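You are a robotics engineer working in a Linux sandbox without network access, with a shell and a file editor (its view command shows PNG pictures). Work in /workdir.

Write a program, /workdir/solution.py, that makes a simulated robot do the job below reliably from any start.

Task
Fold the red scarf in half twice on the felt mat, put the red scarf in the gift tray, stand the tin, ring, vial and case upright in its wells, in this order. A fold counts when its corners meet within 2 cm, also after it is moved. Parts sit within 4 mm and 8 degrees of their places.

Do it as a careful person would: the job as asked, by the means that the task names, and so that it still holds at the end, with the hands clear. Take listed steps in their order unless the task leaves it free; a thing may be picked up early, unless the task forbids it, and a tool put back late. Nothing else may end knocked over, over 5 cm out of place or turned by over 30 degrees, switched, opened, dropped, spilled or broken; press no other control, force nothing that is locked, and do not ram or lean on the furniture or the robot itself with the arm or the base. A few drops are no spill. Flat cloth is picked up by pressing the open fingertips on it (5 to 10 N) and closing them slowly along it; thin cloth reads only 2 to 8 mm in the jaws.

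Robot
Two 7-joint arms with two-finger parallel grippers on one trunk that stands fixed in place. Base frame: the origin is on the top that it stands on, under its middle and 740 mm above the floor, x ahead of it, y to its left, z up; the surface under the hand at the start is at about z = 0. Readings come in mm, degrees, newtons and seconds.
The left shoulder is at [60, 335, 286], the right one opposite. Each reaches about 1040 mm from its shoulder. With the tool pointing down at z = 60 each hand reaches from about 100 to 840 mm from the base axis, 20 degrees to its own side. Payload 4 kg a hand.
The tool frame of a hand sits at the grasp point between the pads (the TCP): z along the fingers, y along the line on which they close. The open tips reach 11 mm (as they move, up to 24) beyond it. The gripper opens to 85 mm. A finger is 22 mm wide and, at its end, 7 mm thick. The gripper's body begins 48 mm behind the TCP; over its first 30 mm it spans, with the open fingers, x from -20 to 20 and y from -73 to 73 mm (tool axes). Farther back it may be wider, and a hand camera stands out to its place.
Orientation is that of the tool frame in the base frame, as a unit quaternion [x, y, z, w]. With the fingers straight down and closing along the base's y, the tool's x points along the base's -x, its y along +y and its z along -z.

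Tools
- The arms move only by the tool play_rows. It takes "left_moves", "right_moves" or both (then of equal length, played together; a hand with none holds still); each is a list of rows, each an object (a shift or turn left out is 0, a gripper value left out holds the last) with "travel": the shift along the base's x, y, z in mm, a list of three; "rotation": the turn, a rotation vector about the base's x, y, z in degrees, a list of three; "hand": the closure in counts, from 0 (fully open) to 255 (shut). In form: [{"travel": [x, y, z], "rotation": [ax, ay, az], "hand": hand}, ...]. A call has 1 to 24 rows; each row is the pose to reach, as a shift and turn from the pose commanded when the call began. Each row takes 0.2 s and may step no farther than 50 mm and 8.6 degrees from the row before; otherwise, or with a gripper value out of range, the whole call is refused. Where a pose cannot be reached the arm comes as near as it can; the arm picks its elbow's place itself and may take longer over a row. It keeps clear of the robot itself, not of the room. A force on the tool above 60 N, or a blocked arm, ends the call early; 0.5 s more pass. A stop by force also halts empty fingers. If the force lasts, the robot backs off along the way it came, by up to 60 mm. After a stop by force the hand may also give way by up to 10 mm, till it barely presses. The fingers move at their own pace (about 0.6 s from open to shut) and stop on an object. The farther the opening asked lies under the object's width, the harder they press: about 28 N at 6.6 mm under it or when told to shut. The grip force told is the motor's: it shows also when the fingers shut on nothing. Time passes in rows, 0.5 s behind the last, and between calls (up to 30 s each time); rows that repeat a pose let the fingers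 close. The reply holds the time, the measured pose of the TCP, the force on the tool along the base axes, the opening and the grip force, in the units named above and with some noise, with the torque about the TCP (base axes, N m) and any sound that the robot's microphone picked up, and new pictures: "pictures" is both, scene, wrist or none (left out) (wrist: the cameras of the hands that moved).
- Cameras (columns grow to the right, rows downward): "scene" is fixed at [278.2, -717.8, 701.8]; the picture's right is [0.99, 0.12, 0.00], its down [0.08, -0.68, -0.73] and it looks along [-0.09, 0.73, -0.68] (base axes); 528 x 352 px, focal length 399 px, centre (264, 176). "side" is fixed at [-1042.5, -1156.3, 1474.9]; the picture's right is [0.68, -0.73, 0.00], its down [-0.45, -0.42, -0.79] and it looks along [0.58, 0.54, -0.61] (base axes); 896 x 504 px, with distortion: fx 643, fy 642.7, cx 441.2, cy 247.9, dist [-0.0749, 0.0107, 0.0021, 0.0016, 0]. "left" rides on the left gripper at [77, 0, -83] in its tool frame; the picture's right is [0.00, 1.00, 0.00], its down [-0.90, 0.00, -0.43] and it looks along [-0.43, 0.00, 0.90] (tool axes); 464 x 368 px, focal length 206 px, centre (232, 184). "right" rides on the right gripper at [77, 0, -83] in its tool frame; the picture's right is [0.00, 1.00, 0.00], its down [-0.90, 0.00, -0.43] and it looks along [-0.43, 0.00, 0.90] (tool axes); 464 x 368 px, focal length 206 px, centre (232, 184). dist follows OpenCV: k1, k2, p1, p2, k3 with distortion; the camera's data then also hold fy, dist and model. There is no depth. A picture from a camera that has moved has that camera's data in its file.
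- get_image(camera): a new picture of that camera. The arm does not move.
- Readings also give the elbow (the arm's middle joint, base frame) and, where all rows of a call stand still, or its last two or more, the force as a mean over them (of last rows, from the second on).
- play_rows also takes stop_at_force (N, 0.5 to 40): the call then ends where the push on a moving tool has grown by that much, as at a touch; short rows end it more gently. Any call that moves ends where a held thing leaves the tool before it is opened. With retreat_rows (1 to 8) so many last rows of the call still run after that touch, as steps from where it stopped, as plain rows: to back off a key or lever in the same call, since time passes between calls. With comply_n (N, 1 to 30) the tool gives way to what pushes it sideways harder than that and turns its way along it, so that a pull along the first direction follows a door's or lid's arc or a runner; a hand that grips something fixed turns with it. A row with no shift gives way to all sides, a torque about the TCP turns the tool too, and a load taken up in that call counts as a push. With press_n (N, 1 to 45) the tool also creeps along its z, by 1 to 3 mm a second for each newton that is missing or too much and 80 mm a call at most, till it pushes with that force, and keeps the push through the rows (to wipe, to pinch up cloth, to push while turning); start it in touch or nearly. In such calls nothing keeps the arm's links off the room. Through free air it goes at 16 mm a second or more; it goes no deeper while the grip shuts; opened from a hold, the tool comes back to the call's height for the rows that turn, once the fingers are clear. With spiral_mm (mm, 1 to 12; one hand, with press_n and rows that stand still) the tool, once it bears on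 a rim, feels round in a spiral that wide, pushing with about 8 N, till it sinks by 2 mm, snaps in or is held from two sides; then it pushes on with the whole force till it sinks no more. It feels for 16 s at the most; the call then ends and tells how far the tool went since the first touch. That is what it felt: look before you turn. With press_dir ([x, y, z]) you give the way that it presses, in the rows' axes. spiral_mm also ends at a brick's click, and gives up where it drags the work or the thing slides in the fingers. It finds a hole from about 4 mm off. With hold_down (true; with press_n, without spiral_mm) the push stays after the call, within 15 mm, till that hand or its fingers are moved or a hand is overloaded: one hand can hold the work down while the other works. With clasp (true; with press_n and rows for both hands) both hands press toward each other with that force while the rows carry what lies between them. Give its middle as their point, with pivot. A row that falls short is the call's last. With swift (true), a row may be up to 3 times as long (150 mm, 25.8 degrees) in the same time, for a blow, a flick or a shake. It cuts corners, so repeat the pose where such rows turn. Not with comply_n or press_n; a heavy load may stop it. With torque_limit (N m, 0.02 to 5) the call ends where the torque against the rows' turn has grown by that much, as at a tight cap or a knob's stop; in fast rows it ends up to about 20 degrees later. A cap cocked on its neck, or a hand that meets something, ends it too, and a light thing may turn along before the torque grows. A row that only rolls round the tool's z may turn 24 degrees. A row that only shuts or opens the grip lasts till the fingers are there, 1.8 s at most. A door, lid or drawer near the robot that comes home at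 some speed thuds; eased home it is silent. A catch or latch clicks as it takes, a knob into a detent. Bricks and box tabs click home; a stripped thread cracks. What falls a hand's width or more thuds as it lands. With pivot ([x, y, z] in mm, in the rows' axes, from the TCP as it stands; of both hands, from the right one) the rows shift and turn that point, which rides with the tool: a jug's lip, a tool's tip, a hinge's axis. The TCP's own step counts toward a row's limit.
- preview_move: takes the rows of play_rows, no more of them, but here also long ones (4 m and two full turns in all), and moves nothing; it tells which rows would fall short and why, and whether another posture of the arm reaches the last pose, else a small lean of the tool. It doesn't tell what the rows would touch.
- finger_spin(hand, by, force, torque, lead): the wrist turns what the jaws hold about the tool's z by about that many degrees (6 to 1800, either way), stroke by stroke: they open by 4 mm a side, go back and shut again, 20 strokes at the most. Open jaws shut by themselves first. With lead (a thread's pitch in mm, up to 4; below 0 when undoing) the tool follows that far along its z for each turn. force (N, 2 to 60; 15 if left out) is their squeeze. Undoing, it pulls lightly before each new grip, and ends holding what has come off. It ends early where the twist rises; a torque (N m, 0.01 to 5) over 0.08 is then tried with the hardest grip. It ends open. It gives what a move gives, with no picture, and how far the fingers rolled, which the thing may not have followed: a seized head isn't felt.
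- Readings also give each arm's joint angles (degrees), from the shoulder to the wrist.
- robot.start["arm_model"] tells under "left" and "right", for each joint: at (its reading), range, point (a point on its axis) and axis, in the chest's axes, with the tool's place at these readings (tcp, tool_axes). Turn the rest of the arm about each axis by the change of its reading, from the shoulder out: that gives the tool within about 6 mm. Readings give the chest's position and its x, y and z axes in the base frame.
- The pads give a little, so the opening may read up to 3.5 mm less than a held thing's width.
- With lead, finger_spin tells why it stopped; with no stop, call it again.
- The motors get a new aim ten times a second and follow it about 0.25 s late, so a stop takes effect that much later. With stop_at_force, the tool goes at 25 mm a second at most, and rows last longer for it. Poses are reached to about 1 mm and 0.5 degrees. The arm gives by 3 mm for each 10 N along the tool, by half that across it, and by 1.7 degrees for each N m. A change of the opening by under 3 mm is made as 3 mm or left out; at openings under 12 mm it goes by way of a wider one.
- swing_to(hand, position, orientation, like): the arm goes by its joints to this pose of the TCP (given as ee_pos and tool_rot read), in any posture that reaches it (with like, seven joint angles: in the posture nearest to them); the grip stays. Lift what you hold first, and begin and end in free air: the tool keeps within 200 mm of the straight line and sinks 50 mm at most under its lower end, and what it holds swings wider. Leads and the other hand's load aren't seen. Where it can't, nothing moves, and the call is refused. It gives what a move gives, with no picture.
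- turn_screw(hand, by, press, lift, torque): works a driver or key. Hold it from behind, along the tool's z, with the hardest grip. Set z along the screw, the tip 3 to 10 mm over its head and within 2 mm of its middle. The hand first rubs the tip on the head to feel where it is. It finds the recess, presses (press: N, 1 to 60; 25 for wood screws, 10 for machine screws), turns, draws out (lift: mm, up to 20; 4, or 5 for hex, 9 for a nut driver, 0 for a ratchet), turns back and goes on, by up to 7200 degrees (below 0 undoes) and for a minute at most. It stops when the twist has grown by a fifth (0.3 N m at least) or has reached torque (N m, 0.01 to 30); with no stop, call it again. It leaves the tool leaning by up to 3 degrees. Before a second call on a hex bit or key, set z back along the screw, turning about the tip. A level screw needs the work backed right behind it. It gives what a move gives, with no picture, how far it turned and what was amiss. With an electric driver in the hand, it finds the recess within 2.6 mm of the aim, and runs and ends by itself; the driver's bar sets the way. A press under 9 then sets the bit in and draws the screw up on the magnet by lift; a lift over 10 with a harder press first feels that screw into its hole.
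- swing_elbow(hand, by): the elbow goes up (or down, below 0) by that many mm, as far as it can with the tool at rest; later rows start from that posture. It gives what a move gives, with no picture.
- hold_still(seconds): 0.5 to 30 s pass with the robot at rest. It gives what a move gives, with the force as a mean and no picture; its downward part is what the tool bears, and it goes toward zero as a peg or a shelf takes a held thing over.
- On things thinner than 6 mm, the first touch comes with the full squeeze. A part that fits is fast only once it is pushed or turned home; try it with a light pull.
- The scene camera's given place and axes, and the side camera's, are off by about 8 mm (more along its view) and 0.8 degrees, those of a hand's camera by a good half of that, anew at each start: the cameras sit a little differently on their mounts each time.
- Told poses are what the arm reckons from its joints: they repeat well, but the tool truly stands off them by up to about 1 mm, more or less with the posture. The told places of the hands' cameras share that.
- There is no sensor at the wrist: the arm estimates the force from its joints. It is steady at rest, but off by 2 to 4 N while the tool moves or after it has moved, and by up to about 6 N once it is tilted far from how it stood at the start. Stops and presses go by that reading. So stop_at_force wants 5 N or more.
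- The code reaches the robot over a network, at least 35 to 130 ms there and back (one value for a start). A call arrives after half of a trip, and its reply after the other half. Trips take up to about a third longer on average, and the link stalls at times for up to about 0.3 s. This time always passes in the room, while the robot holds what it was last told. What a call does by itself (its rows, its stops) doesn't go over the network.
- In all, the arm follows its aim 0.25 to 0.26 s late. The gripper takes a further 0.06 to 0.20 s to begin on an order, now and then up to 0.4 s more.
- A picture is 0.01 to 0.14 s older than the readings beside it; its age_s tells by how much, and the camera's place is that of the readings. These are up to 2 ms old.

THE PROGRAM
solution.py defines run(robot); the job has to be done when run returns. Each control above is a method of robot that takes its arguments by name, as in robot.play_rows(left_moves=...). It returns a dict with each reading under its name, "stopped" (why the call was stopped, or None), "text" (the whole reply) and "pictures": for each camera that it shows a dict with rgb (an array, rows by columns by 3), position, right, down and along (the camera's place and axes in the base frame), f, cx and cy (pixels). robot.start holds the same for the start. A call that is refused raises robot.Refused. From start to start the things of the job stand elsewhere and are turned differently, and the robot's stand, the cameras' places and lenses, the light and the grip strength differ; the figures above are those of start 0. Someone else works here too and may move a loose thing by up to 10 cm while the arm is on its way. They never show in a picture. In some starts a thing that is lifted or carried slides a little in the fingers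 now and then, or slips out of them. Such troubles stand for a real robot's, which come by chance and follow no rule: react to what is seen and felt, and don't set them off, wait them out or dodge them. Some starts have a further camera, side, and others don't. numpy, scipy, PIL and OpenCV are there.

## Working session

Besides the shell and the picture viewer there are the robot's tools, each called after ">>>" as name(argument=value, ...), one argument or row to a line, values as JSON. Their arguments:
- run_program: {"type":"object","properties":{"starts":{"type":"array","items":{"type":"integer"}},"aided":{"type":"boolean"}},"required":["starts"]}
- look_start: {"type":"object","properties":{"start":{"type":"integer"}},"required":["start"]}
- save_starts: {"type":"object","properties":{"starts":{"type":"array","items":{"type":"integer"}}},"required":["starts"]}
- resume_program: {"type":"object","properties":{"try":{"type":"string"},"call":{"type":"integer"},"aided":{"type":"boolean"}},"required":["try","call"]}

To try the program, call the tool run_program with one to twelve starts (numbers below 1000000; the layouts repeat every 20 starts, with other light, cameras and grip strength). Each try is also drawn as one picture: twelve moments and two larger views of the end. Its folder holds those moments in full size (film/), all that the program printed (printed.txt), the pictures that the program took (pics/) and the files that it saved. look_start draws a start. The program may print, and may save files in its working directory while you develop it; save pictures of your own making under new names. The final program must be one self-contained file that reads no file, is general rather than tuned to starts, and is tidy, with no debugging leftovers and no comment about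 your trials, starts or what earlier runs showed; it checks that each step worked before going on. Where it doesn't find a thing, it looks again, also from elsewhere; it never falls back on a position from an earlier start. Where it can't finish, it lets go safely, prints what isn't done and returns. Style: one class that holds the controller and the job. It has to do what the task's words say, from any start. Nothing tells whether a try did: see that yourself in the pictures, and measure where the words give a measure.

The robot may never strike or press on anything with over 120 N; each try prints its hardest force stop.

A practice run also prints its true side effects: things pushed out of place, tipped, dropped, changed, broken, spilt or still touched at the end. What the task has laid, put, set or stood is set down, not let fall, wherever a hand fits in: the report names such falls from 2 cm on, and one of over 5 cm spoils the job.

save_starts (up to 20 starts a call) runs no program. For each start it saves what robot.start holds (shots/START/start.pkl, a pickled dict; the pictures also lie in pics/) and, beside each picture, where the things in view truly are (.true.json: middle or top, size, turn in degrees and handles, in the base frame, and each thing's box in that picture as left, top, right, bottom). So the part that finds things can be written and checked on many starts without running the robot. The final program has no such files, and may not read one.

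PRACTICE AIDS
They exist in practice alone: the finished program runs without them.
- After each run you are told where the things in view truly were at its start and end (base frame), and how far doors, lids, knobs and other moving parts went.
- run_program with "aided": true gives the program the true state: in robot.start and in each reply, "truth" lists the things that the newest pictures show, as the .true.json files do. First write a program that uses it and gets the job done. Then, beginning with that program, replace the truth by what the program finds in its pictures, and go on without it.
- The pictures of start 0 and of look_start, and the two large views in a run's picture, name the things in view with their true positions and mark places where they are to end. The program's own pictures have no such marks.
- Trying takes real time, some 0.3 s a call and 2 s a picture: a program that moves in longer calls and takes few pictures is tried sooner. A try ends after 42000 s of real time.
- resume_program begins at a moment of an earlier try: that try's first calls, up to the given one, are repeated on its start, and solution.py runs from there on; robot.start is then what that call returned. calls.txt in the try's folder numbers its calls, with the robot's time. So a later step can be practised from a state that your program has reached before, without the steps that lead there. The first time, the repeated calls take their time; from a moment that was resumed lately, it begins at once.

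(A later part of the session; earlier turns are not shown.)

```bash
cd /workdir && cat dev/p0_head.py dev/p1_motion.py
```

```text
"""Fold the red scarf twice, lay it in the gift tray and stand four parts in the tray's wells.

Lengths are in mm, angles in degrees, forces in newtons, all in the base frame unless said otherwise.
A hand's yaw is 0 with its camera toward -x and its jaws closing along y; its tilt leans it toward its camera.
The pose of a thing is (x, y, z of its foot, roll, pitch, yaw).
"""
import cv2
import numpy as np
from scipy.ndimage import map_coordinates, maximum_filter
from scipy.optimize import least_squares
from scipy.spatial.transform import Rotation as Rot

SIDES = {"left": 1, "right": -1}
UP = np.array([0.0, 0.0, 1.0])
DOWN = Rot.from_quat([0, 1, 0, 0])
WRIST = 309.0                   # from the TCP back to the wrist's centre
NEAR, FAR = 258.0, 712.0        # distances of the wrist from the shoulder at which the arm works well

SCARF, MAT = 360.0, 3.5         # side of the scarf, height at which it lies
PINCH, HALF = 164.5, 162.0      # from the scarf's middle to each hand when it pinches, and when it carries
FLIP = (    # the second fold's arc about the middle of the first crease: bearing, elevation, radius, roll of the hand
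    (89, 15, 163, 1), (85, 27, 163, 4), (76, 38, 165, 12), (62, 44, 167, 24), (42, 45, 172, 39), (20, 44, 180, 49),
    (0, 43, 187, 52), (-17, 42, 191, 42), (-32, 38, 194, 34), (-45, 34, 195, 24), (-55, 28, 194, 17),
    (-64, 22, 188, 12), (-73, 17, 177, 8), (-90, 7, 163, 0))
LEAD = 25.0                     # the hand turns this far ahead of that arc, so that the inner layer comes along
SPAN, BIAS = 32.0, 5.0          # opening of the jaws for that pinch, and their turn against the edge
GATHER = 64.0                   # opening of the jaws that gather the four corners
ROLL = 7.8                      # lifts the inner finger clear of the cloth while the outer one pushes
DROOP = 180.0                   # length of the folded scarf as it hangs from its corners
INSERT_TOP, WELL_FLOOR = 16.0, 8.0
BAY = 147.0                     # from the row of wells to the middle of the tray's free bay
PARTS = {                       # width, height, place of the well along the row; in the order of the task
    "tin": (50.0, 25.0, 74.0),
    "ring": (32.0, 26.0, 16.5),
    "vial": (23.0, 42.0, -27.5),
    "case": (44.0, 29.0, -77.0),
}
OPEN_BY = 16.0                  # the jaws come down this much wider than the part
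HOVERS = (110.0, 55.0)          # heights over the grasp from which a part is looked at
CARRY = 44.0                    # least height of a carried part's foot

# Pictures are read in three tones: log brightness, log red over green and log blue over green.
LIGHT, RED, BLUE = np.eye(3)
CUES = {    # the tone in which a part stands out, that patch's size and height, and its ranges of red and blue
    "tin": (RED + BLUE, 20.0, 25.0, (0.04, 0.65), (-0.14, 0.22)),
    "ring": (-LIGHT, 9.0, 26.0, (0.11, 1.2), (-1.3, -0.08)),
    "vial": (-RED - 0.5 * BLUE, 8.0, 24.0, (-1.0, 0.15), (-1.5, -0.2)),
    "case": (BLUE - RED, 24.0, 22.0, (-0.8, -0.04), (0.15, 1.2)),
}
LIKELY = 0.42                   # share of a part's edges that must show from afar, to go and look closer
SURE = {"tin": 0.45, "ring": 0.7, "vial": 0.48, "case": 0.62}       # the share that must show from close by


class Job:
    """Controller and job. A step that cannot be done raises RuntimeError, which work() reports."""

    def __init__(self, robot):
        self.robot = robot
        self.now = robot.start
        self.model = {s: {k: np.array(v, float) for k, v in robot.start["arm_model"][s].items()} for s in SIDES}
        self.chest = np.array(robot.start["chest position"], float)
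        self.chest_axes = np.array(robot.start["chest axes"], float).T
        self.shoulder = {s: self.chest + self.chest_axes @ (self.model[s]["point"][0] * (1, 1, 0)) for s in SIDES}
        self.mount = {s: np.zeros(6) for s in SIDES}
        self.strength = {}
        self.scarf = {}
        self.insert = None
        self.loose = {}
        self.astray = None
        self.done = []

    # ------------------------------------------------------------------ readings and kinematics

    def call(self, name, **args):
        self.now = getattr(self.robot, name)(**args)
        return self.now

    def pos(self, side):
        return np.array(self.now[side + "_ee_pos"], float)

    def ori(self, side):
        return Rot.from_quat(self.now[side + "_tool_rot"])

    def width(self, side):
        return float(self.now[side + "_width"])

    @staticmethod
    def tool(yaw, tilt=0.0):
        return Rot.from_euler("z", yaw, degrees=True) * DOWN * Rot.from_euler("y", -tilt, degrees=True)

    @staticmethod
    def counts(width):
        return int(round(np.clip(255 * (1 - width / 85.0), 0, 255)))

    @staticmethod
    def tip(width):
        """How far the fingertips reach beyond the TCP at this opening."""
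        return 24.0 - 13.0 * (width / 85.0) ** 2

    def wrist(self, side, pos, rot):
        """The wrist's centre, seen from the shoulder."""
        return pos - WRIST * rot.apply(UP) - self.shoulder[side]

    def strain(self, side, pos, rot):
        """How far the wrist would be outside the room in which the arm works well."""
        reach = self.wrist(side, pos, rot)
        distance = np.linalg.norm(reach)
        return max(0.0, NEAR - distance, distance - FAR, 190.0 - np.linalg.norm(reach[:2]))

    def leaning(self, side, pos, yaw, toward=None):
        """The pose at pos that leans no more than its reach asks, along the arm or along the bearing given."""
        pos = np.array(pos, float)
        toward = self.bearing(pos - self.shoulder[side]) if toward is None else toward
        hinge = np.r_[self.heading(toward + 90), 0]
        turns = [Rot.from_rotvec(hinge * np.radians(lean)) * self.tool(yaw) for lean in sorted(range(-36, 37), key=abs)]
        return pos, min(turns, key=lambda rot: self.strain(side, pos, rot))

    def within(self, side, point, least, most):
        """The point, shifted along the arm until it lies between these distances from the shoulder."""
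        out = point - self.shoulder[side][:2]
        return point + out * (np.clip(np.linalg.norm(out), least, most) / np.linalg.norm(out) - 1)

    def chain(self, side, joints):
        """TCP, tool axes, and a point and the axis of each joint."""
        model = self.model[side]
        turn, shift = self.chest_axes, self.chest
        points, axes = np.empty((7, 3)), np.empty((7, 3))
        steps = Rot.from_rotvec(model["axis"] * np.radians(joints - model["at"])[:, None]).as_matrix()
        for i in range(7):
            points[i] = turn @ model["point"][i] + shift
            axes[i] = turn @ model["axis"][i]
            turn = turn @ steps[i]
            shift = points[i] - turn @ model["point"][i]
        return turn @ model["tcp"] + shift, turn @ model["tool_axes"].T, points, axes

    def posture(self, side, pos, rot):
        """Joint angles that reach a pose with the elbow up, or None."""
        model, goal = self.model[side], rot.as_matrix()
        low, high = model["range"].T + np.array([[1.5], [-1.5]])
        joints = np.array([self.bearing(self.wrist(side, pos, rot)) * np.sign(model["axis"][0][2]), 25, 0, 100, 0, 55, 0])
        _, facing, _, axes = self.chain(side, joints)
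        twist = Rot.from_matrix(goal @ facing.T).as_quat()
        joints[6] = (np.degrees(2 * np.arctan2(twist[:3] @ axes[6], twist[3])) + 180) % 360 - 180
        for step in range(60):
            joints = np.clip(joints, low, high)
            tcp, facing, points, axes = self.chain(side, joints)
            error = np.r_[(pos - tcp) / 300.0, Rot.from_matrix(goal @ facing.T).as_rotvec()]
            if step > 5 and np.abs(error).max() < 2e-3:
                return joints
            jacobian = np.vstack([np.cross(axes, tcp - points).T / 300.0, axes.T])
            inverse = jacobian.T @ np.linalg.inv(jacobian @ jacobian.T + 2e-3 * np.eye(6))
            upright = -0.3 * np.radians(joints) * (np.arange(7) == 2) * (step < 25)
            change = inverse @ error + upright - inverse @ (jacobian @ upright)
            joints = joints + np.degrees(change * min(1.0, 0.4 / max(np.abs(change).max(), 1e-9)))
        return None

    def stance(self, side, pos, rot):
        """A pose as the wrist's radius and bearing about the shoulder, height, unwrapped yaw and the hand's lean."""
        reach = self.wrist(side, pos, rot)
        _, _, z, w = (DOWN.inv() * rot).as_quat()
        bearing = self.bearing(reach)
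        yaw = bearing + (-np.degrees(2 * np.arctan2(z, w)) - bearing) % 360
        lean = np.degrees((self.tool(yaw).inv() * rot).as_rotvec())
        return np.r_[np.linalg.norm(reach[:2]), bearing, pos[2], yaw, lean[:2]]

    def from_stance(self, side, stance):
        radius, bearing, z, yaw = stance[:4]
        rot = self.tool(yaw) * Rot.from_rotvec(np.radians(np.r_[stance[4:], 0]))
        return np.r_[self.shoulder[side][:2] + radius * self.heading(bearing) + WRIST * rot.apply(UP)[:2], z], rot

    # ------------------------------------------------------------------ moving

    def rows(self, rows, **options):
        return self.call("play_rows", **{side + "_moves": r for side, r in rows.items()}, **options)

    def grip(self, sides, *widths):
        self.rows({side: [{"hand": self.counts(w)} for w in widths] for side in sides})

    def spaced(self, paths, step):
        """Rows of poses through the waypoints of each hand; a waypoint is a position or (position, rotation)."""
        last = {side: (self.pos(side), self.ori(side)) for side in paths}
        rows = []
        for waypoints in zip(*paths.values()):
            goal = {s: w if isinstance(w, tuple) else (w, last[s][1]) for s, w in zip(paths, waypoints)}
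            legs = {s: (goal[s][0] - last[s][0], (goal[s][1] * last[s][1].inv()).as_rotvec()) for s in paths}
            count = max(1, *(int(np.ceil(max(np.linalg.norm(shift) / step, np.degrees(np.linalg.norm(turn)) / 8.0)))
                             for shift, turn in legs.values()))
            rows += [{s: (last[s][0] + f * shift, Rot.from_rotvec(f * turn) * last[s][1])
                      for s, (shift, turn) in legs.items()} for f in np.arange(1, count + 1) / count]
            last = goal
        return rows

    def near(self, side, pos, rot, distance=6.0):
        return (np.linalg.norm(self.pos(side) - pos) < distance
                and np.degrees((rot * self.ori(side).inv()).magnitude()) < distance / 2)

    def follow(self, rows, grip=None, **options):
        """Plays rows of poses; tells whether the hands got through them."""
        hand = {} if grip is None else {"hand": self.counts(grip)}
        while rows:
            batch, rows = rows[:24], rows[24:]
            moves = {}
            for side in batch[0]:
                here, back = self.pos(side), self.ori(side).inv()
                moves[side] = [{"travel": (row[side][0] - here).tolist(),
                                "rotation": np.degrees((row[side][1] * back).as_rotvec()).tolist(), **hand}
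                               for row in batch]
            if self.rows(moves, **options)["stopped"] or not all(self.near(s, *p, 8.0) for s, p in batch[-1].items()):
                return False
            rows = rows and self.spaced({side: [row[side] for row in rows] for side in rows[0]}, 49.0)
        return True

    def move(self, paths, step=45.0, **options):
        return self.follow(self.spaced(paths, step), **options)

    def swing(self, side, pos, rot):
        """Goes by the joints, to an elbow-up posture where there is one."""
        like = self.posture(side, pos, rot)
        try:
            self.call("swing_to", hand=side, position=pos.tolist(), orientation=rot.as_quat().tolist(),
                      **({} if like is None else {"like": like.tolist()}))
        except self.robot.Refused:
            return False
        return self.near(side, pos, rot)

    def orbit(self, side, pos, rot, step=40.0):
        """Poses round the shoulder, the way that keeps the wrist within its reach and its range of turn."""
        start, end = self.stance(side, self.pos(side), self.ori(side)), self.stance(side, pos, rot)
        span = end - start
        length = np.linalg.norm([span[0], np.radians(span[1]) * max(start[0], end[0]), span[2]])
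        count = int(max(length / step, np.linalg.norm(span[3:]) / 7.5)) + 1
        return [self.from_stance(side, start + span * (k + 1) / count) for k in range(count)]

    def travel(self, side, pos, rot, **options):
        """Takes an empty hand through free air."""
        if self.move({side: self.orbit(side, pos, rot)}, step=48.0, **options):
            return True
        self.rise(side, 200.0)
        return (self.swing(side, np.r_[pos[:2], max(pos[2], 160.0)], rot)
                and self.move({side: [(pos, rot)]}, **options))

    def rise(self, side, z, **options):
        if self.pos(side)[2] < z - 3:
            self.move({side: [np.r_[self.pos(side)[:2], z]]}, **options)

    def view_from(self, side, point, z, yaw):
        """A view from a pose in free air, or None where the hand does not get there."""
        if self.travel(side, *self.leaning(side, np.r_[point, z], yaw), grip=85.0):
            return self.look(side)
        return None

    def park(self, side):
        """Takes a hand up and over to its own side of the scarf."""
        sign = SIDES[side]
        aside = sign * max(335.0, sign * self.scarf[side][1] + 200.0)
        if not self.travel(side, *self.leaning(side, [350.0, aside, 360.0], 180.0), grip=85.0):
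            raise RuntimeError(f"the {side} hand cannot get out of the way")
```

```bash
cd /workdir && cat dev/p3_cloth.py
```

```text
    # ------------------------------------------------------------------ finding the work

    def survey(self):
        """Finds the scarf and the tray, and learns from the scarf's hem how each camera sits on its hand."""
        self.grip(SIDES, 0, 0)
        self.strength = {side: self.now[side + "_grip_force"] for side in SIDES}
        for side in SIDES:
            self.rise(side, 330.0)
        self.grip(SIDES, 85.0)
        for side, sign in SIDES.items():
            if not self.swing(side, *self.leaning(side, [380.0, sign * 270.0, 400.0], 180.0)):
                raise RuntimeError(f"the {side} hand cannot get over the table")
        views = {side: [self.look(side)] for side in SIDES}
        square = self.flat_scarf(views["left"] + views["right"])
        for side, point in (("left", (420, 100)), ("left", (420, 480)), ("right", (420, -100)), ("right", (420, -480))):
            if square is None:
                views[side] += filter(None, [self.view_from(side, point, 400.0, 180.0)])
                square = self.flat_scarf(views[side][-1:])
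        if square is None:
            raise RuntimeError("the flat scarf is not in sight")
        self.scarf = {side: square for side in SIDES}
        self.park("right")
        for side in SIDES:
            self.study_scarf(side, views[side])
            self.park(side)
        self.find_tray(self.mounted(views["right"][0], self.mount["right"]))

    def study_scarf(self, side, views):
        sign = SIDES[side]
        for _ in range(3):
            middle, angle = self.scarf[side][:2], self.scarf[side][2]
            for offset, z, yaw, reach in (((0, 0), 340, 180, 590), ((0, 150), 200, 180 + 90 * sign, 620),
                                          ((110, 160), 140, 180, 660), ((-90, 120), 220, 180 - 90 * sign, 620)):
                point = self.within(side, middle + self.turned([offset[0], sign * offset[1]], angle), 220, reach)
                views = views + list(filter(None, [self.view_from(side, point, z, yaw + angle)]))
            mount, square, error = self.calibrate(views, self.scarf[side])
            if error < 1.5 and len(views) > 2:
                self.mount[side], self.scarf[side] = mount, square
                return
            views, self.scarf[side] = [], square
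        raise RuntimeError("the views of the scarf do not agree")

    def find_tray(self, view=None):
        """Finds the insert from above, then measures its wells from two sides."""
        rough = view and self.find_insert(view)
        for point in ((380, -200), (330, -450), (250, -650), (520, -400)):
            if rough is None:
                view = self.view_from("right", point, 380.0, 180.0)
                rough = view and self.find_insert(view)
        if rough is None:
            raise RuntimeError("the gift tray is not in sight")
        self.insert = rough

    # ------------------------------------------------------------------ handling cloth

    def press(self, rows, force):
        self.rows(rows, press_n=force, press_dir=[0, 0, -1])

    def shut(self, sides):
        """Shuts the jaws on cloth. Jaws that stall on the mat are eased off it until they bite."""
        self.grip(sides, 0)
        for _ in range(4):
            sides = [side for side in sides if self.now[side + "_grip_force"] < 0.7 * self.strength[side]]
            if sides:
                self.rows({side: [{"travel": [0, 0, 2.0], "hand": 255}] * 4 for side in sides})

    def squeeze(self, sides, start, end, force, rows=1):
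        """Changes the opening while the fingertips stay pressed on the mat."""
        self.press({side: [{"hand": self.counts(w), "travel": [0, 0, self.tip(w) - self.tip(start)]}
                           for w in np.linspace(start, end, rows + 1)[1:]] for side in sides}, force)

    def ridge(self, side, outward):
        """How deep the hem is notched between the fingers, as it is where the cloth has risen between them."""
        view = self.look(side)
        along, out = np.meshgrid(np.arange(-36.0, 37.0), np.arange(-5.0, 40.0, 0.5), indexing="ij")
        points = self.pos(side)[:2] + self.turned(np.dstack([out, along]), outward)
        tones = self.sample(view["tones"], self.project(view, np.dstack([points, np.full(out.shape, MAT)])))
        hem, along = np.where((tones[..., 1] > 0.55) & (tones[..., 2] > -0.3), out, -5.0).max(1), along[:, 0]
        beside = np.abs(along) > 20
        return (np.polyval(np.polyfit(along[beside], hem[beside], 1), along) - hem)[np.abs(along) < 8].max()

    def pinch(self, spots, angle):
        """Presses the open fingertips on at each hand's spot by an edge and closes them on a ridge of cloth."""
        empty = list(spots)
        force = float(np.clip(1.45 * np.mean(list(self.strength.values())), 22, 42))    # more would slow the jaws
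        for attempt in range(4):
            landing = MAT + 1.3 + self.tip(SPAN)
            turn = {side: self.tool(angle + 180 + 90 * SIDES[side] + BIAS + 2 * attempt) for side in empty}
            if not self.move({side: [(np.r_[spots[side], landing + above], turn[side]) for above in (20, 0)]
                              for side in empty}, grip=SPAN):
                raise RuntimeError("the fingers cannot get down to the scarf")
            self.press({side: [{}] * 4 for side in empty}, force)
            self.squeeze(empty, SPAN, 15.0, force)
            self.press({side: [{}] * 3 for side in empty}, 8.0)
            risen = [side for side in empty if self.ridge(side, angle + 90 * SIDES[side]) > 2.3 or attempt > 1]
            flat = [side for side in empty if side not in risen]
            if risen:
                self.squeeze(risen, 15.0, 4.5, 8.0)
                self.shut(risen)
            if flat:
                self.squeeze(flat, 15.0, SPAN, 6.0, rows=4)
            empty = flat + [side for side in risen if self.width(side) < 1.0]
            if not empty:
                return
            self.move({side: [self.pos(side) + 20 * UP] for side in empty})
        raise RuntimeError("the fingers get no hold of the scarf")

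    def carry_cloth(self, paths, step):
        """Moves hands that hold cloth. A stop for a lost load counts only if the jaws are empty too."""
        rows = self.spaced(paths, step)
        for _ in range(4):
            arrived = self.follow(rows)
            if min(self.width(side) for side in paths) < 0.25:
                raise RuntimeError("the scarf slipped out of the fingers")
            if arrived:
                return
            side = next(iter(paths))
            passed = int(np.argmin([np.linalg.norm(row[side][0] - self.pos(side)) for row in rows]))
            rows = self.spaced({side: [row[side] for row in rows[passed:]] for side in paths}, 49.0)
        raise RuntimeError("the hands cannot carry the scarf on")

    def cloth_outline(self, view, z):
        """The scarf's outline on the level z."""
        contours = cv2.findContours(self.cloth(view), cv2.RETR_EXTERNAL, cv2.CHAIN_APPROX_NONE)[0]
        if not contours or len(contours[0]) < 40:
            raise RuntimeError("the scarf is not where it was laid")
        return self.ground(view, contours[0][:, 0].astype(float), z)

    @staticmethod
    def corner(outline, signs):
        """Where the outermost edges meet at the corner that points along these signs of x and y."""
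        points = outline * signs
        tip = points[points.sum(1).argmax()]
        return points[np.linalg.norm(points - tip, axis=1) < 25].max(0) * signs

    def fold_once(self):
        """Lifts the scarf by the middles of two opposite edges and lays it down halved. Both hands keep hold."""
        middle, angle = self.scarf["left"][:2], self.scarf["left"][2]
        spots = {side: self.scarf[side][:2] + self.turned([0, sign * PINCH], self.scarf[side][2])
                 for side, sign in SIDES.items()}
        for side, sign in SIDES.items():
            if not self.travel(side, np.r_[spots[side], 130.0], self.tool(angle + 180 + 90 * sign)):
                raise RuntimeError("the scarf's edge is out of reach")
        self.pinch(spots, angle)

        def both(waypoints):
            return {side: [self.leaning(side, np.r_[point + self.turned([0, sign * HALF], angle), z],
                                        angle + 180 + 90 * sign, angle + 90) for point, z in waypoints]
                    for side, sign in SIDES.items()}

        hang = middle + self.turned([590.0 - middle[0], np.clip(100.0 - middle[1], -25, 110)], angle)
        self.carry_cloth(both([(middle, 100), (middle, 235), ((middle + hang) / 2, 235), (hang, 235)]), 35.0)
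        self.rows({side: [{}] * 5 for side in SIDES})
        back = -self.heading(angle)
        self.carry_cloth(both([(hang + back * run, z) for run, z in ((30, 222), (55, 190), (255, 50), (280, 36))]), 25.0)
        return hang + back * 280, angle

    def fold_again(self, crease, angle):
        """The left hand turns its end of the crease over onto the other one. Gives the open corner."""
        def at(x, y, z):
            return np.r_[crease + self.turned([x, y], angle), z]

        self.grip(["right"], 26.0)
        self.move({"right": [at(-5, -HALF, 110)]})
        half = self.turned(self.outline_from(at(150, -100, 240), angle) - crease, -angle)
        far, near = self.corner(half, (1, 1)), self.corner(half, (1, -1))
        shift = np.clip(self.flip_shift(far, near), -25, 25)
        self.travel("right", *self.leaning("right", at(110, -HALF - 300, 240), 180.0))
        path = []
        for bearing, elevation, radius, roll in FLIP:
            out, up = radius * self.heading(elevation)
            rot = (Rot.from_rotvec(np.r_[self.heading(bearing + angle), 0] * np.radians(roll))
                   * self.tool(180.0 + angle + bearing - LEAD * self.heading(bearing)[0]))
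            point = at(*(out * self.heading(bearing) + shift * (90 - bearing) / 180), MAT + 0.5 + up)
            path.append((point - 16 * rot.apply(UP), rot))
        self.carry_cloth({"left": path}, 25.0)
        self.grip(["left"], 26.0)
        self.move({"left": [self.pos("left") + 70 * UP, at(80, -60, 190)]})
        self.park("left")
        return self.open_corner(at(*near, 0)[:2], angle)

    def outline_from(self, pos, angle):
        view = self.view_from("right", self.within("right", pos[:2], 250, 660), pos[2], 180.0 + angle)
        if view is None:
            raise RuntimeError("the right hand cannot get over the scarf to look at it")
        return self.cloth_outline(view, MAT + 1)

    def open_corner(self, expected, angle):
        outline = self.outline_from(np.r_[expected + self.turned([-50, 20], angle), 130.0], angle)
        return self.turned(self.corner(self.turned(outline, -angle), (1, -1)), angle)

    def flip_shift(self, far, near):
        """Where the hand has to end so that the far corners come down on the near ones."""
        ahead, aside = near[0] - far[0] + 3.5, far[1] + near[1] + 6.5
        return 0.8 * ahead, 0.8 * (aside - ahead)

    def blade(self, corner, bearing, run, width=GATHER, roll=ROLL, above=0.0):
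        """The right hand's pose when its outer finger stands on the mat, so far from the corner along the bearing."""
        ahead = np.r_[self.heading(bearing), 0]
        lean = Rot.from_rotvec(np.cross(ahead, UP) * np.radians(roll))
        rot = lean * self.tool(bearing + 90)
        edge = np.r_[corner, MAT + above + 7 * np.sin(np.radians(roll))] + run * ahead
        return edge + lean.apply(ahead) * width / 2 - rot.apply(UP) * self.tip(width), rot

    def plough(self, corner, bearing, stations, force):
        """Slides the outer finger, pressed on the mat, through stations of run, opening and roll."""
        steps = [stations[0]]
        for a, b in zip(stations, stations[1:]):
            steps += list(np.linspace(a, b, int(np.ceil((np.abs(np.subtract(b, a)) / (8, 8, 3)).max())) + 1)[1:])
        while len(steps) > 1:
            poses = [self.blade(corner, bearing, *step) for step in steps]
            (start, rot), *ahead = poses
            self.press({"right": [{"hand": self.counts(step[1]), "travel": (pos - start).tolist(),
                                   "rotation": np.degrees((turn * rot.inv()).as_rotvec()).tolist()}
                                  for step, (pos, turn) in zip(steps[1:], ahead)]}, force)
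            if not self.now["stopped"]:
                return
            steps = steps[1 + int(np.argmin([np.linalg.norm(pos[:2] - self.pos("right")[:2]) for pos, _ in ahead])):]

    def buckle(self, corner, bearing):
        """Skims the upper tips back and drags the lowest one, so that it rises from the mat for the next push."""
        def at(run, above):
            return self.blade(corner, bearing, run, above=above)

        self.rise("right", 60.0)
        if not (self.travel("right", *at(-8, 35), grip=GATHER) and self.move({"right": [at(-8, 3)]}, step=14.0)):
            raise RuntimeError("the fingers cannot get down beside the scarf's corner")
        self.move({"right": [at(-8, -1.0), at(0, -0.8), at(24, 2.6), at(28, -1.0)]}, step=5.0)
        self.plough(corner, bearing, [(28, GATHER, ROLL), (44, GATHER, ROLL)], 10.0)
        self.rows({"right": [{"travel": np.r_[-self.heading(bearing) * back, up].tolist()}
                             for back, up in ((6, 8), (12, 22), (30, 24))]})
        self.move({"right": [at(-8, 20), at(-8, 2)]}, step=14.0)

    def take_corners(self, corner, angle):
        """Pushes the four corners together along the diagonal and gathers them into the right hand."""
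        bearing = 135.0 + angle
        inward = self.heading(bearing)
        for _ in range(3):
            self.buckle(corner, bearing)
            self.press({"right": [{}] * 4}, 12.0)
            self.plough(corner, bearing, [(-8, GATHER, ROLL), (42, GATHER, ROLL), (74, 32, ROLL), (94, 12, 0),
                                          (100, 6, 0)], 12.0)
            self.shut(["right"])
            spot = self.pos("right")
            self.move({"right": [spot + np.r_[inward * run, up] for run, up in ((3, 15), (20, 40), (55, 55))]}, step=15.0)
            if self.width("right") > 0.25 and not self.left_behind(bearing):
                return
            self.move({"right": [spot + np.r_[-inward * run, up] for run, up in ((0, 45), (50, 25), (70, 5))]}, step=15.0)
            self.grip(["right"], 15, 25)
            self.rise("right", 100.0)
            corner = self.open_corner(corner, angle)
        raise RuntimeError("the fingers do not get all layers of the scarf")

    def left_behind(self, bearing):
        """Whether cloth still lies on the mat behind the hand that has lifted the corners."""
        view = self.look("right")
        patch = self.pos("right")[:2] + self.turned(np.mgrid[-75:-50:2, -70:70:2].reshape(2, -1).T, bearing)
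        tones = self.sample(view["tones"], self.project(view, np.c_[patch, np.full(len(patch), MAT)]))
        return np.mean((tones[:, 1] > 0.65) & (tones[:, 2] > -0.25)) > 0.08

    def stow_scarf(self, corner, angle):
        """Lets the folded scarf hang from its four corners and lays it in the bay along a diagonal."""
        self.take_corners(corner, angle)
        here, inward = self.pos("right")[:2], self.heading(135.0 + angle)
        self.carry_cloth({"right": [self.leaning("right", np.r_[here + inward * run, z], 225.0 + angle)
                                    for run, z in ((45, 170), (60, DROOP + 90))]}, 30.0)
        bay = self.insert[:2] + self.turned([0, BAY + 3], self.insert[5])
        trail = max((self.insert[5] + a for a in (135.0, 45.0)), key=lambda a: min(
            np.linalg.norm(bay + run * self.heading(a) - self.shoulder["right"][:2]) for run in (124, -46)))
        bay += self.turned([12 * self.heading(trail - self.insert[5])[0], 0], self.insert[5])

        def over(run, z):
            return self.leaning("right", np.r_[bay + run * self.heading(trail), z], trail + 90)

        self.carry_cloth({"right": self.orbit("right", *over(124, DROOP + 90), step=28.0)}, 45.0)
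        self.rows({"right": [{}] * 5})
        self.carry_cloth({"right": [over(*p) for p in ((124, DROOP + 35), (104, DROOP + 5), (-11, 62), (-46, 32))]}, 20.0)
        self.grip(["right"], 15, 25)
        self.move({"right": [self.pos("right") + 30 * UP, over(-36, 110)]})
        view = self.view_from("right", self.within("right", bay, 260, 640), 220.0, 180.0)
        x, y = self.turned(self.cloth_outline(view, 10.0) - self.insert[:2], -self.insert[5]).T
        self.report_bay(x, y)
        if np.abs(x).max() > 118 or np.abs(y - BAY).max() > 118:
            raise RuntimeError("the scarf does not lie inside the tray's bay")

    def report_bay(self, x, y):
        pass
```

```bash
cd /workdir && cat dev/p4_parts.py
```

```text
    # ------------------------------------------------------------------ handling the parts

    def well(self, name):
        return self.insert[:2] + self.turned([PARTS[name][2], 0], self.insert[5])

    def study_wells(self):
        """Measures the insert from two sides and notes which parts stand in their wells. Gives the views."""
        for _ in range(3):
            self.rise("right", 130.0)
            above = self.within("right", self.insert[:2] + self.turned([10, 0], self.insert[5]), 240, 640)
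            views = [self.view_from("right", above, 130.0, yaw + self.insert[5]) for yaw in (270, 180)]
            if all(views):
                pose, support = self.fit(views, "insert", self.snap(views[0], "insert", self.insert, 12)[0])
                if support > 0.45:
                    self.insert = pose
                    seated = [name for name in PARTS if name in self.done + [self.astray] and self.seated(name, views)]
                    self.done = [step for step in self.done if step not in PARTS] + seated
                    return views
            self.find_tray()
        raise RuntimeError("the wells cannot be made out")

    def seated(self, name, views):
        """Whether a part stands on the floor of its well."""
        home = np.r_[self.well(name), WELL_FLOOR, 0, 0, self.insert[5]]
        pose, support = self.fit(views, name, home, free=(0, 1, 2), reaches=(4, 3, 2))
        self.report(name, home, pose, support)
        return support > 0.6 and np.linalg.norm(pose[:2] - home[:2]) < 3.5 and pose[2] < WELL_FLOOR + 3.6

    def report(self, *args):
        pass

    def search(self, name, mistaken):
        """Looks at the table round the tray, from one place after the other, until the part seems to show."""
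        def fresh(place):
            return all(np.linalg.norm(place - other) > 25 for other in mistaken)

        self.rise("right", 200.0)
        best = LIKELY
        for offset in ((120, -70), (-60, -110), (260, -110), (60, 90), (-200, -80), (330, 60)):
            point = self.within("right", self.insert[:2] + self.turned(offset, self.insert[5]), 320, 600)
            view = np.linalg.norm(point) > 230 and self.view_from(
                "right", point, 330.0, 180.0 + self.bearing(point - self.shoulder["right"][:2]))
            if not view:
                continue
            for other in PARTS:
                if other not in self.done:
                    pose, support = self.find_part(view, other, fresh)
                    if support > (best if other == name else SURE[other] + 0.1):
                        self.loose[other], best = pose, support if other == name else best
            if best > SURE[name] + 0.1:
                break
        return name in self.loose

    def holding(self, name, foot, yaw, tilt):
        """The pose of the hand that holds a part with its foot here: the fingers leave its lowest 10 mm free."""
        rot = self.tool(yaw, tilt)
        c, s = self.heading(abs(tilt))
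        return foot + (10.5 + 11 * s + 8 * c) * UP - (self.tip(PARTS[name][0]) - 8) * rot.apply(UP), rot

    def crowding(self, name, pos, rot):
        """How near the open hand comes to the other parts, the tray and the robot's own posts; 0 when clear."""
        half = PARTS[name][0] / 2 + OPEN_BY / 2 + 4
        balls = np.array([[x, s * half, 14, 5] for x in (-7, 7) for s in (-1, 1)]
                         + [[0, s * 55, -62, 24] for s in (-1, 1)] + [[84, s * 12, -86, 16] for s in (-1, 1)], float)
        spots = pos + rot.apply(balls[:, :3])
        posts = [(pose[:2], PARTS[other][0] * (0.7 if other == "case" else 0.5), PARTS[other][1])
                 for other, pose in self.loose.items() if other != name]
        posts += [(self.shoulder["right"][:2], 55, 400), (self.chest[:2], 60, 900)]
        gaps = [np.maximum(np.linalg.norm(spots[:, :2] - place, axis=1) - radius, spots[:, 2] - top)
                for place, radius, top in posts]
        x, y = self.turned(spots[:, :2] - self.insert[:2], -self.insert[5]).T
        gaps.append(np.max([np.abs(x) - 109, np.abs(y - 107) - 150, spots[:, 2] - 30], 0))
        return float(np.clip(10 + balls[:, 3] - np.min(gaps, 0), 0, None).sum())

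    def plan(self, name, pose, ruled_out):
        """Yaw at the part, yaw at the well and the tilt kept between them, so that the part stays upright."""
        def awkward(foot, yaw, tilt):
            pos, rot = self.holding(name, foot, yaw, tilt)
            twist = (yaw - self.bearing(self.wrist("right", pos, rot))) % 360
            return 10 * (self.strain("right", pos, rot) + max(0, abs(twist - 180) - 160))

        seat = np.r_[self.well(name), WELL_FLOOR]
        plans = []
        for tilt in range(0, 37, 3):
            drop = min((self.insert[5] + a for a in (180, 0)), key=lambda yaw: awkward(seat, yaw, tilt))
            for yaw in (pose[5] + np.arange(0, 360, 90) if name == "case" else np.arange(0, 360, 15)):
                if all(abs((yaw - other + 180) % 360 - 180) > 20 for other in ruled_out):
                    cost = (tilt + awkward(seat, drop, tilt) + awkward(pose[:3], yaw, tilt)
                            + 3 * self.crowding(name, *self.holding(name, pose[:3], yaw, tilt))
                            + 6 * abs(self.heading(yaw - self.insert[5])[0]) + 0.01 * abs(yaw % 360 - 200))
                    plans.append((cost, yaw, drop, tilt))
        if not plans:
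            raise RuntimeError(f"the hand cannot get at the {name}")
        return min(plans)[1:]

    def approach(self, name):
        """Comes down over a part, look by look, following it if it is moved. Gives the grasp that fits, or None."""
        mistaken, ruled_out, plan, planned, level = [], [], None, None, 0
        for _ in range(24):
            if name not in self.loose and not self.search(name, mistaken):
                return None
            pose = self.loose[name]
            if plan is None or np.linalg.norm(pose[:2] - planned[:2]) > 8:
                plan, planned, level = self.plan(name, pose, ruled_out), pose, 0
            yaw, drop, tilt = plan
            yaw += (pose[5] - planned[5] + 45) % 90 - 45
            pos, rot = self.holding(name, pose[:3], yaw, tilt)
            if level == len(HOVERS):
                return pose, yaw, drop, tilt
            self.rise("right", pos[2] + HOVERS[level])
            if not self.travel("right", pos + HOVERS[level] * UP, rot, grip=PARTS[name][0] + OPEN_BY):
                ruled_out.append(yaw)
                plan = None
                continue
            seen, support = self.find_part(self.look("right"), name, lambda place: np.linalg.norm(place - pose[:2]) < 130)
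            self.report(name, pose, seen, support)
            if support < SURE[name]:
                mistaken += [pose[:2]] * (level == 0)
                del self.loose[name]
                plan, ruled_out = None, []
                continue
            self.loose[name] = seen
            level += np.linalg.norm(seen[:2] - pose[:2]) < (8 if level == 0 else 2.5)
        return None

    def holds(self, name):
        return abs(self.width("right") - PARTS[name][0] + 1.5) < 3.5 and self.now["right_grip_force"] > 6

    def in_hand(self, name, foot, turn):
        """Measures how far the held part has slid down. Gives its foot in the tool's frame; None if gone or askew."""
        view, rot = self.look("right"), self.ori("right")
        if not self.holds(name):
            return None
        expected = np.r_[self.pos("right") + rot.apply(foot), 0, 0, self.bearing(rot.apply([0, 1, 0])) + turn]
        pose, support = max((self.fit([view], name, expected - [0, 0, slid, 0, 0, 0], free=(2,))
                             for slid in (0, 4, 8, 12)), key=lambda found: found[1])
        self.report(name, expected, pose, support)
        return rot.inv().apply(pose[:3] - self.pos("right")) if support > 0.3 else None

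    def set_down(self):
        """Lowers the hand until what it holds, or a finger, bears on something, and lets go."""
        if self.now["right_grip_force"] > 6 and self.width("right") > 10:
            self.move({"right": [np.r_[self.pos("right")[:2], 22.0]]}, step=4.0, stop_at_force=6.0)
        self.grip(["right"], self.width("right") + 7)
        self.move({"right": [self.pos("right") + 30 * UP]}, step=10.0)

    def pick(self, name, pose, yaw, tilt):
        """Grips a part and lifts it. Gives its foot in the tool's frame, or None."""
        width = PARTS[name][0]
        pos, rot = self.holding(name, pose[:3], yaw, tilt)
        self.move({"right": [(pos + (HOVERS[-1] - 4) * UP, rot)]})
        if self.move({"right": [(pos, rot)]}, step=6.0, stop_at_force=8.0):
            self.grip(["right"], width - np.interp(self.strength["right"], (20, 32), (9, 2)))
            if self.holds(name):
                foot = self.ori("right").inv().apply(pose[:3] - self.pos("right")) * (1, 0, 1)
                self.move({"right": [pos + CARRY * UP]}, step=12.0)
                held = self.in_hand(name, foot, 0.0)
                if held is not None and np.linalg.norm(held - foot) < 4:
                    return foot
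                self.set_down()
        self.grip(["right"], width + OPEN_BY)
        return None

    def carry(self, name, foot, place, rot):
        """Takes the held part over a place, as low as the things on its way allow. Tells whether it arrives."""
        way = np.array([pos[:2] for pos, _ in self.orbit("right", np.r_[place, CARRY] - rot.apply(foot), rot, 20.0)])
        tops = [CARRY - 12]
        for other, (width, height, _) in PARTS.items():
            at = self.well(other) if other in self.done else self.loose.get(other, way[0])[:2]
            if other != name and np.linalg.norm(way - at, axis=1).min() < 0.7 * (width + PARTS[name][0]) + 15:
                tops.append(height + WELL_FLOOR * (other in self.done))
        goal = np.r_[place, max(tops) + 12] - rot.apply(foot)
        self.rise("right", goal[2])
        return self.move({"right": self.orbit("right", goal, rot, 20.0)}) and self.holds(name)

    def seat(self, name, foot, rot):
        """Sets the part that is held over its well into it, and lets go."""
        def hand(z):
            return np.r_[self.well(name), z] - rot.apply(foot), rot

        self.move({"right": [hand(INSERT_TOP + 20)]}, step=12.0)
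        held = self.in_hand(name, foot, 0.0)
        if held is not None and np.linalg.norm(held - foot) > 3:
            foot = held
        if self.holds(name):
            self.move({"right": [hand(INSERT_TOP + 6)]}, step=12.0)
            self.move({"right": [hand(WELL_FLOOR - 1.5)]}, step=2.0, stop_at_force=6.0)
        if self.holds(name) and self.pos("right")[2] > hand(INSERT_TOP - 3)[0][2]:
            self.rows({"right": [{}] * 3}, press_n=10.0, press_dir=[0, 0, -1], spiral_mm=4.0)
        clear = np.r_[self.turned([0, max(0.0, PARTS[name][0] - 32) / 9], self.insert[5]), 0.5]     # of the tray's wall
        self.rows({"right": [{"hand": self.counts(PARTS[name][0] + 5), "travel": clear.tolist()}] * 3})
        self.move({"right": [self.pos("right") + 36 * UP]}, step=9.0)

    def stand(self, name, views):
        """One try at standing a part in its well."""
        grasp = self.approach(name)
        if grasp is None:
            raise RuntimeError(f"the {name} is not in sight")
        pose, yaw, drop, tilt = grasp
        foot = self.pick(name, pose, yaw, tilt)
        if foot is None:
            return
        self.astray, rot = name, self.tool(drop, tilt)
        del self.loose[name]
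        if self.carry(name, foot, self.well(name), rot):
            self.seat(name, foot, rot)
        else:
            self.set_down()

    def stand_parts(self):
        for _ in range(14):
            views = self.study_wells()
            waiting = [name for name in PARTS if name not in self.done]
            if not waiting:
                return
            self.stand(waiting[0], views)
        raise RuntimeError("the parts do not stay in their wells")

    # ------------------------------------------------------------------ the job

    def let_go(self):
        """Sets down whatever a hand still holds, opens the jaws and lifts the hands."""
        for side in SIDES:
            try:
                if self.now[side + "_grip_force"] > 5 and self.width(side) > 0.25:
                    self.move({side: [np.r_[self.pos(side)[:2], 30.0]]}, step=10.0, stop_at_force=8.0)
                self.grip([side], min(85.0, self.width(side) + 25))
                self.rise(side, 200.0)
            except self.robot.Refused as refusal:
                print(f"The {side} hand could not be cleared: {refusal}")

    def work(self):
        try:
            self.survey()
            crease, angle = self.fold_once()
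            self.done.append("first fold")
            corner = self.fold_again(crease, angle)
            self.done.append("second fold")
            self.stow_scarf(corner, angle)
            self.done.append("scarf in the tray")
            self.stand_parts()
            self.rise("right", 220.0)
            print("The scarf lies folded in the tray and the four parts stand in their wells.")
        except (RuntimeError, self.robot.Refused) as trouble:
            self.let_go()
            missing = [step for step in ("first fold", "second fold", "scarf in the tray", *PARTS)
                       if step not in self.done]
            print(f"Stopped: {trouble}. Not done: {', '.join(missing)}.")


def run(robot):
    Job(robot).work()
```

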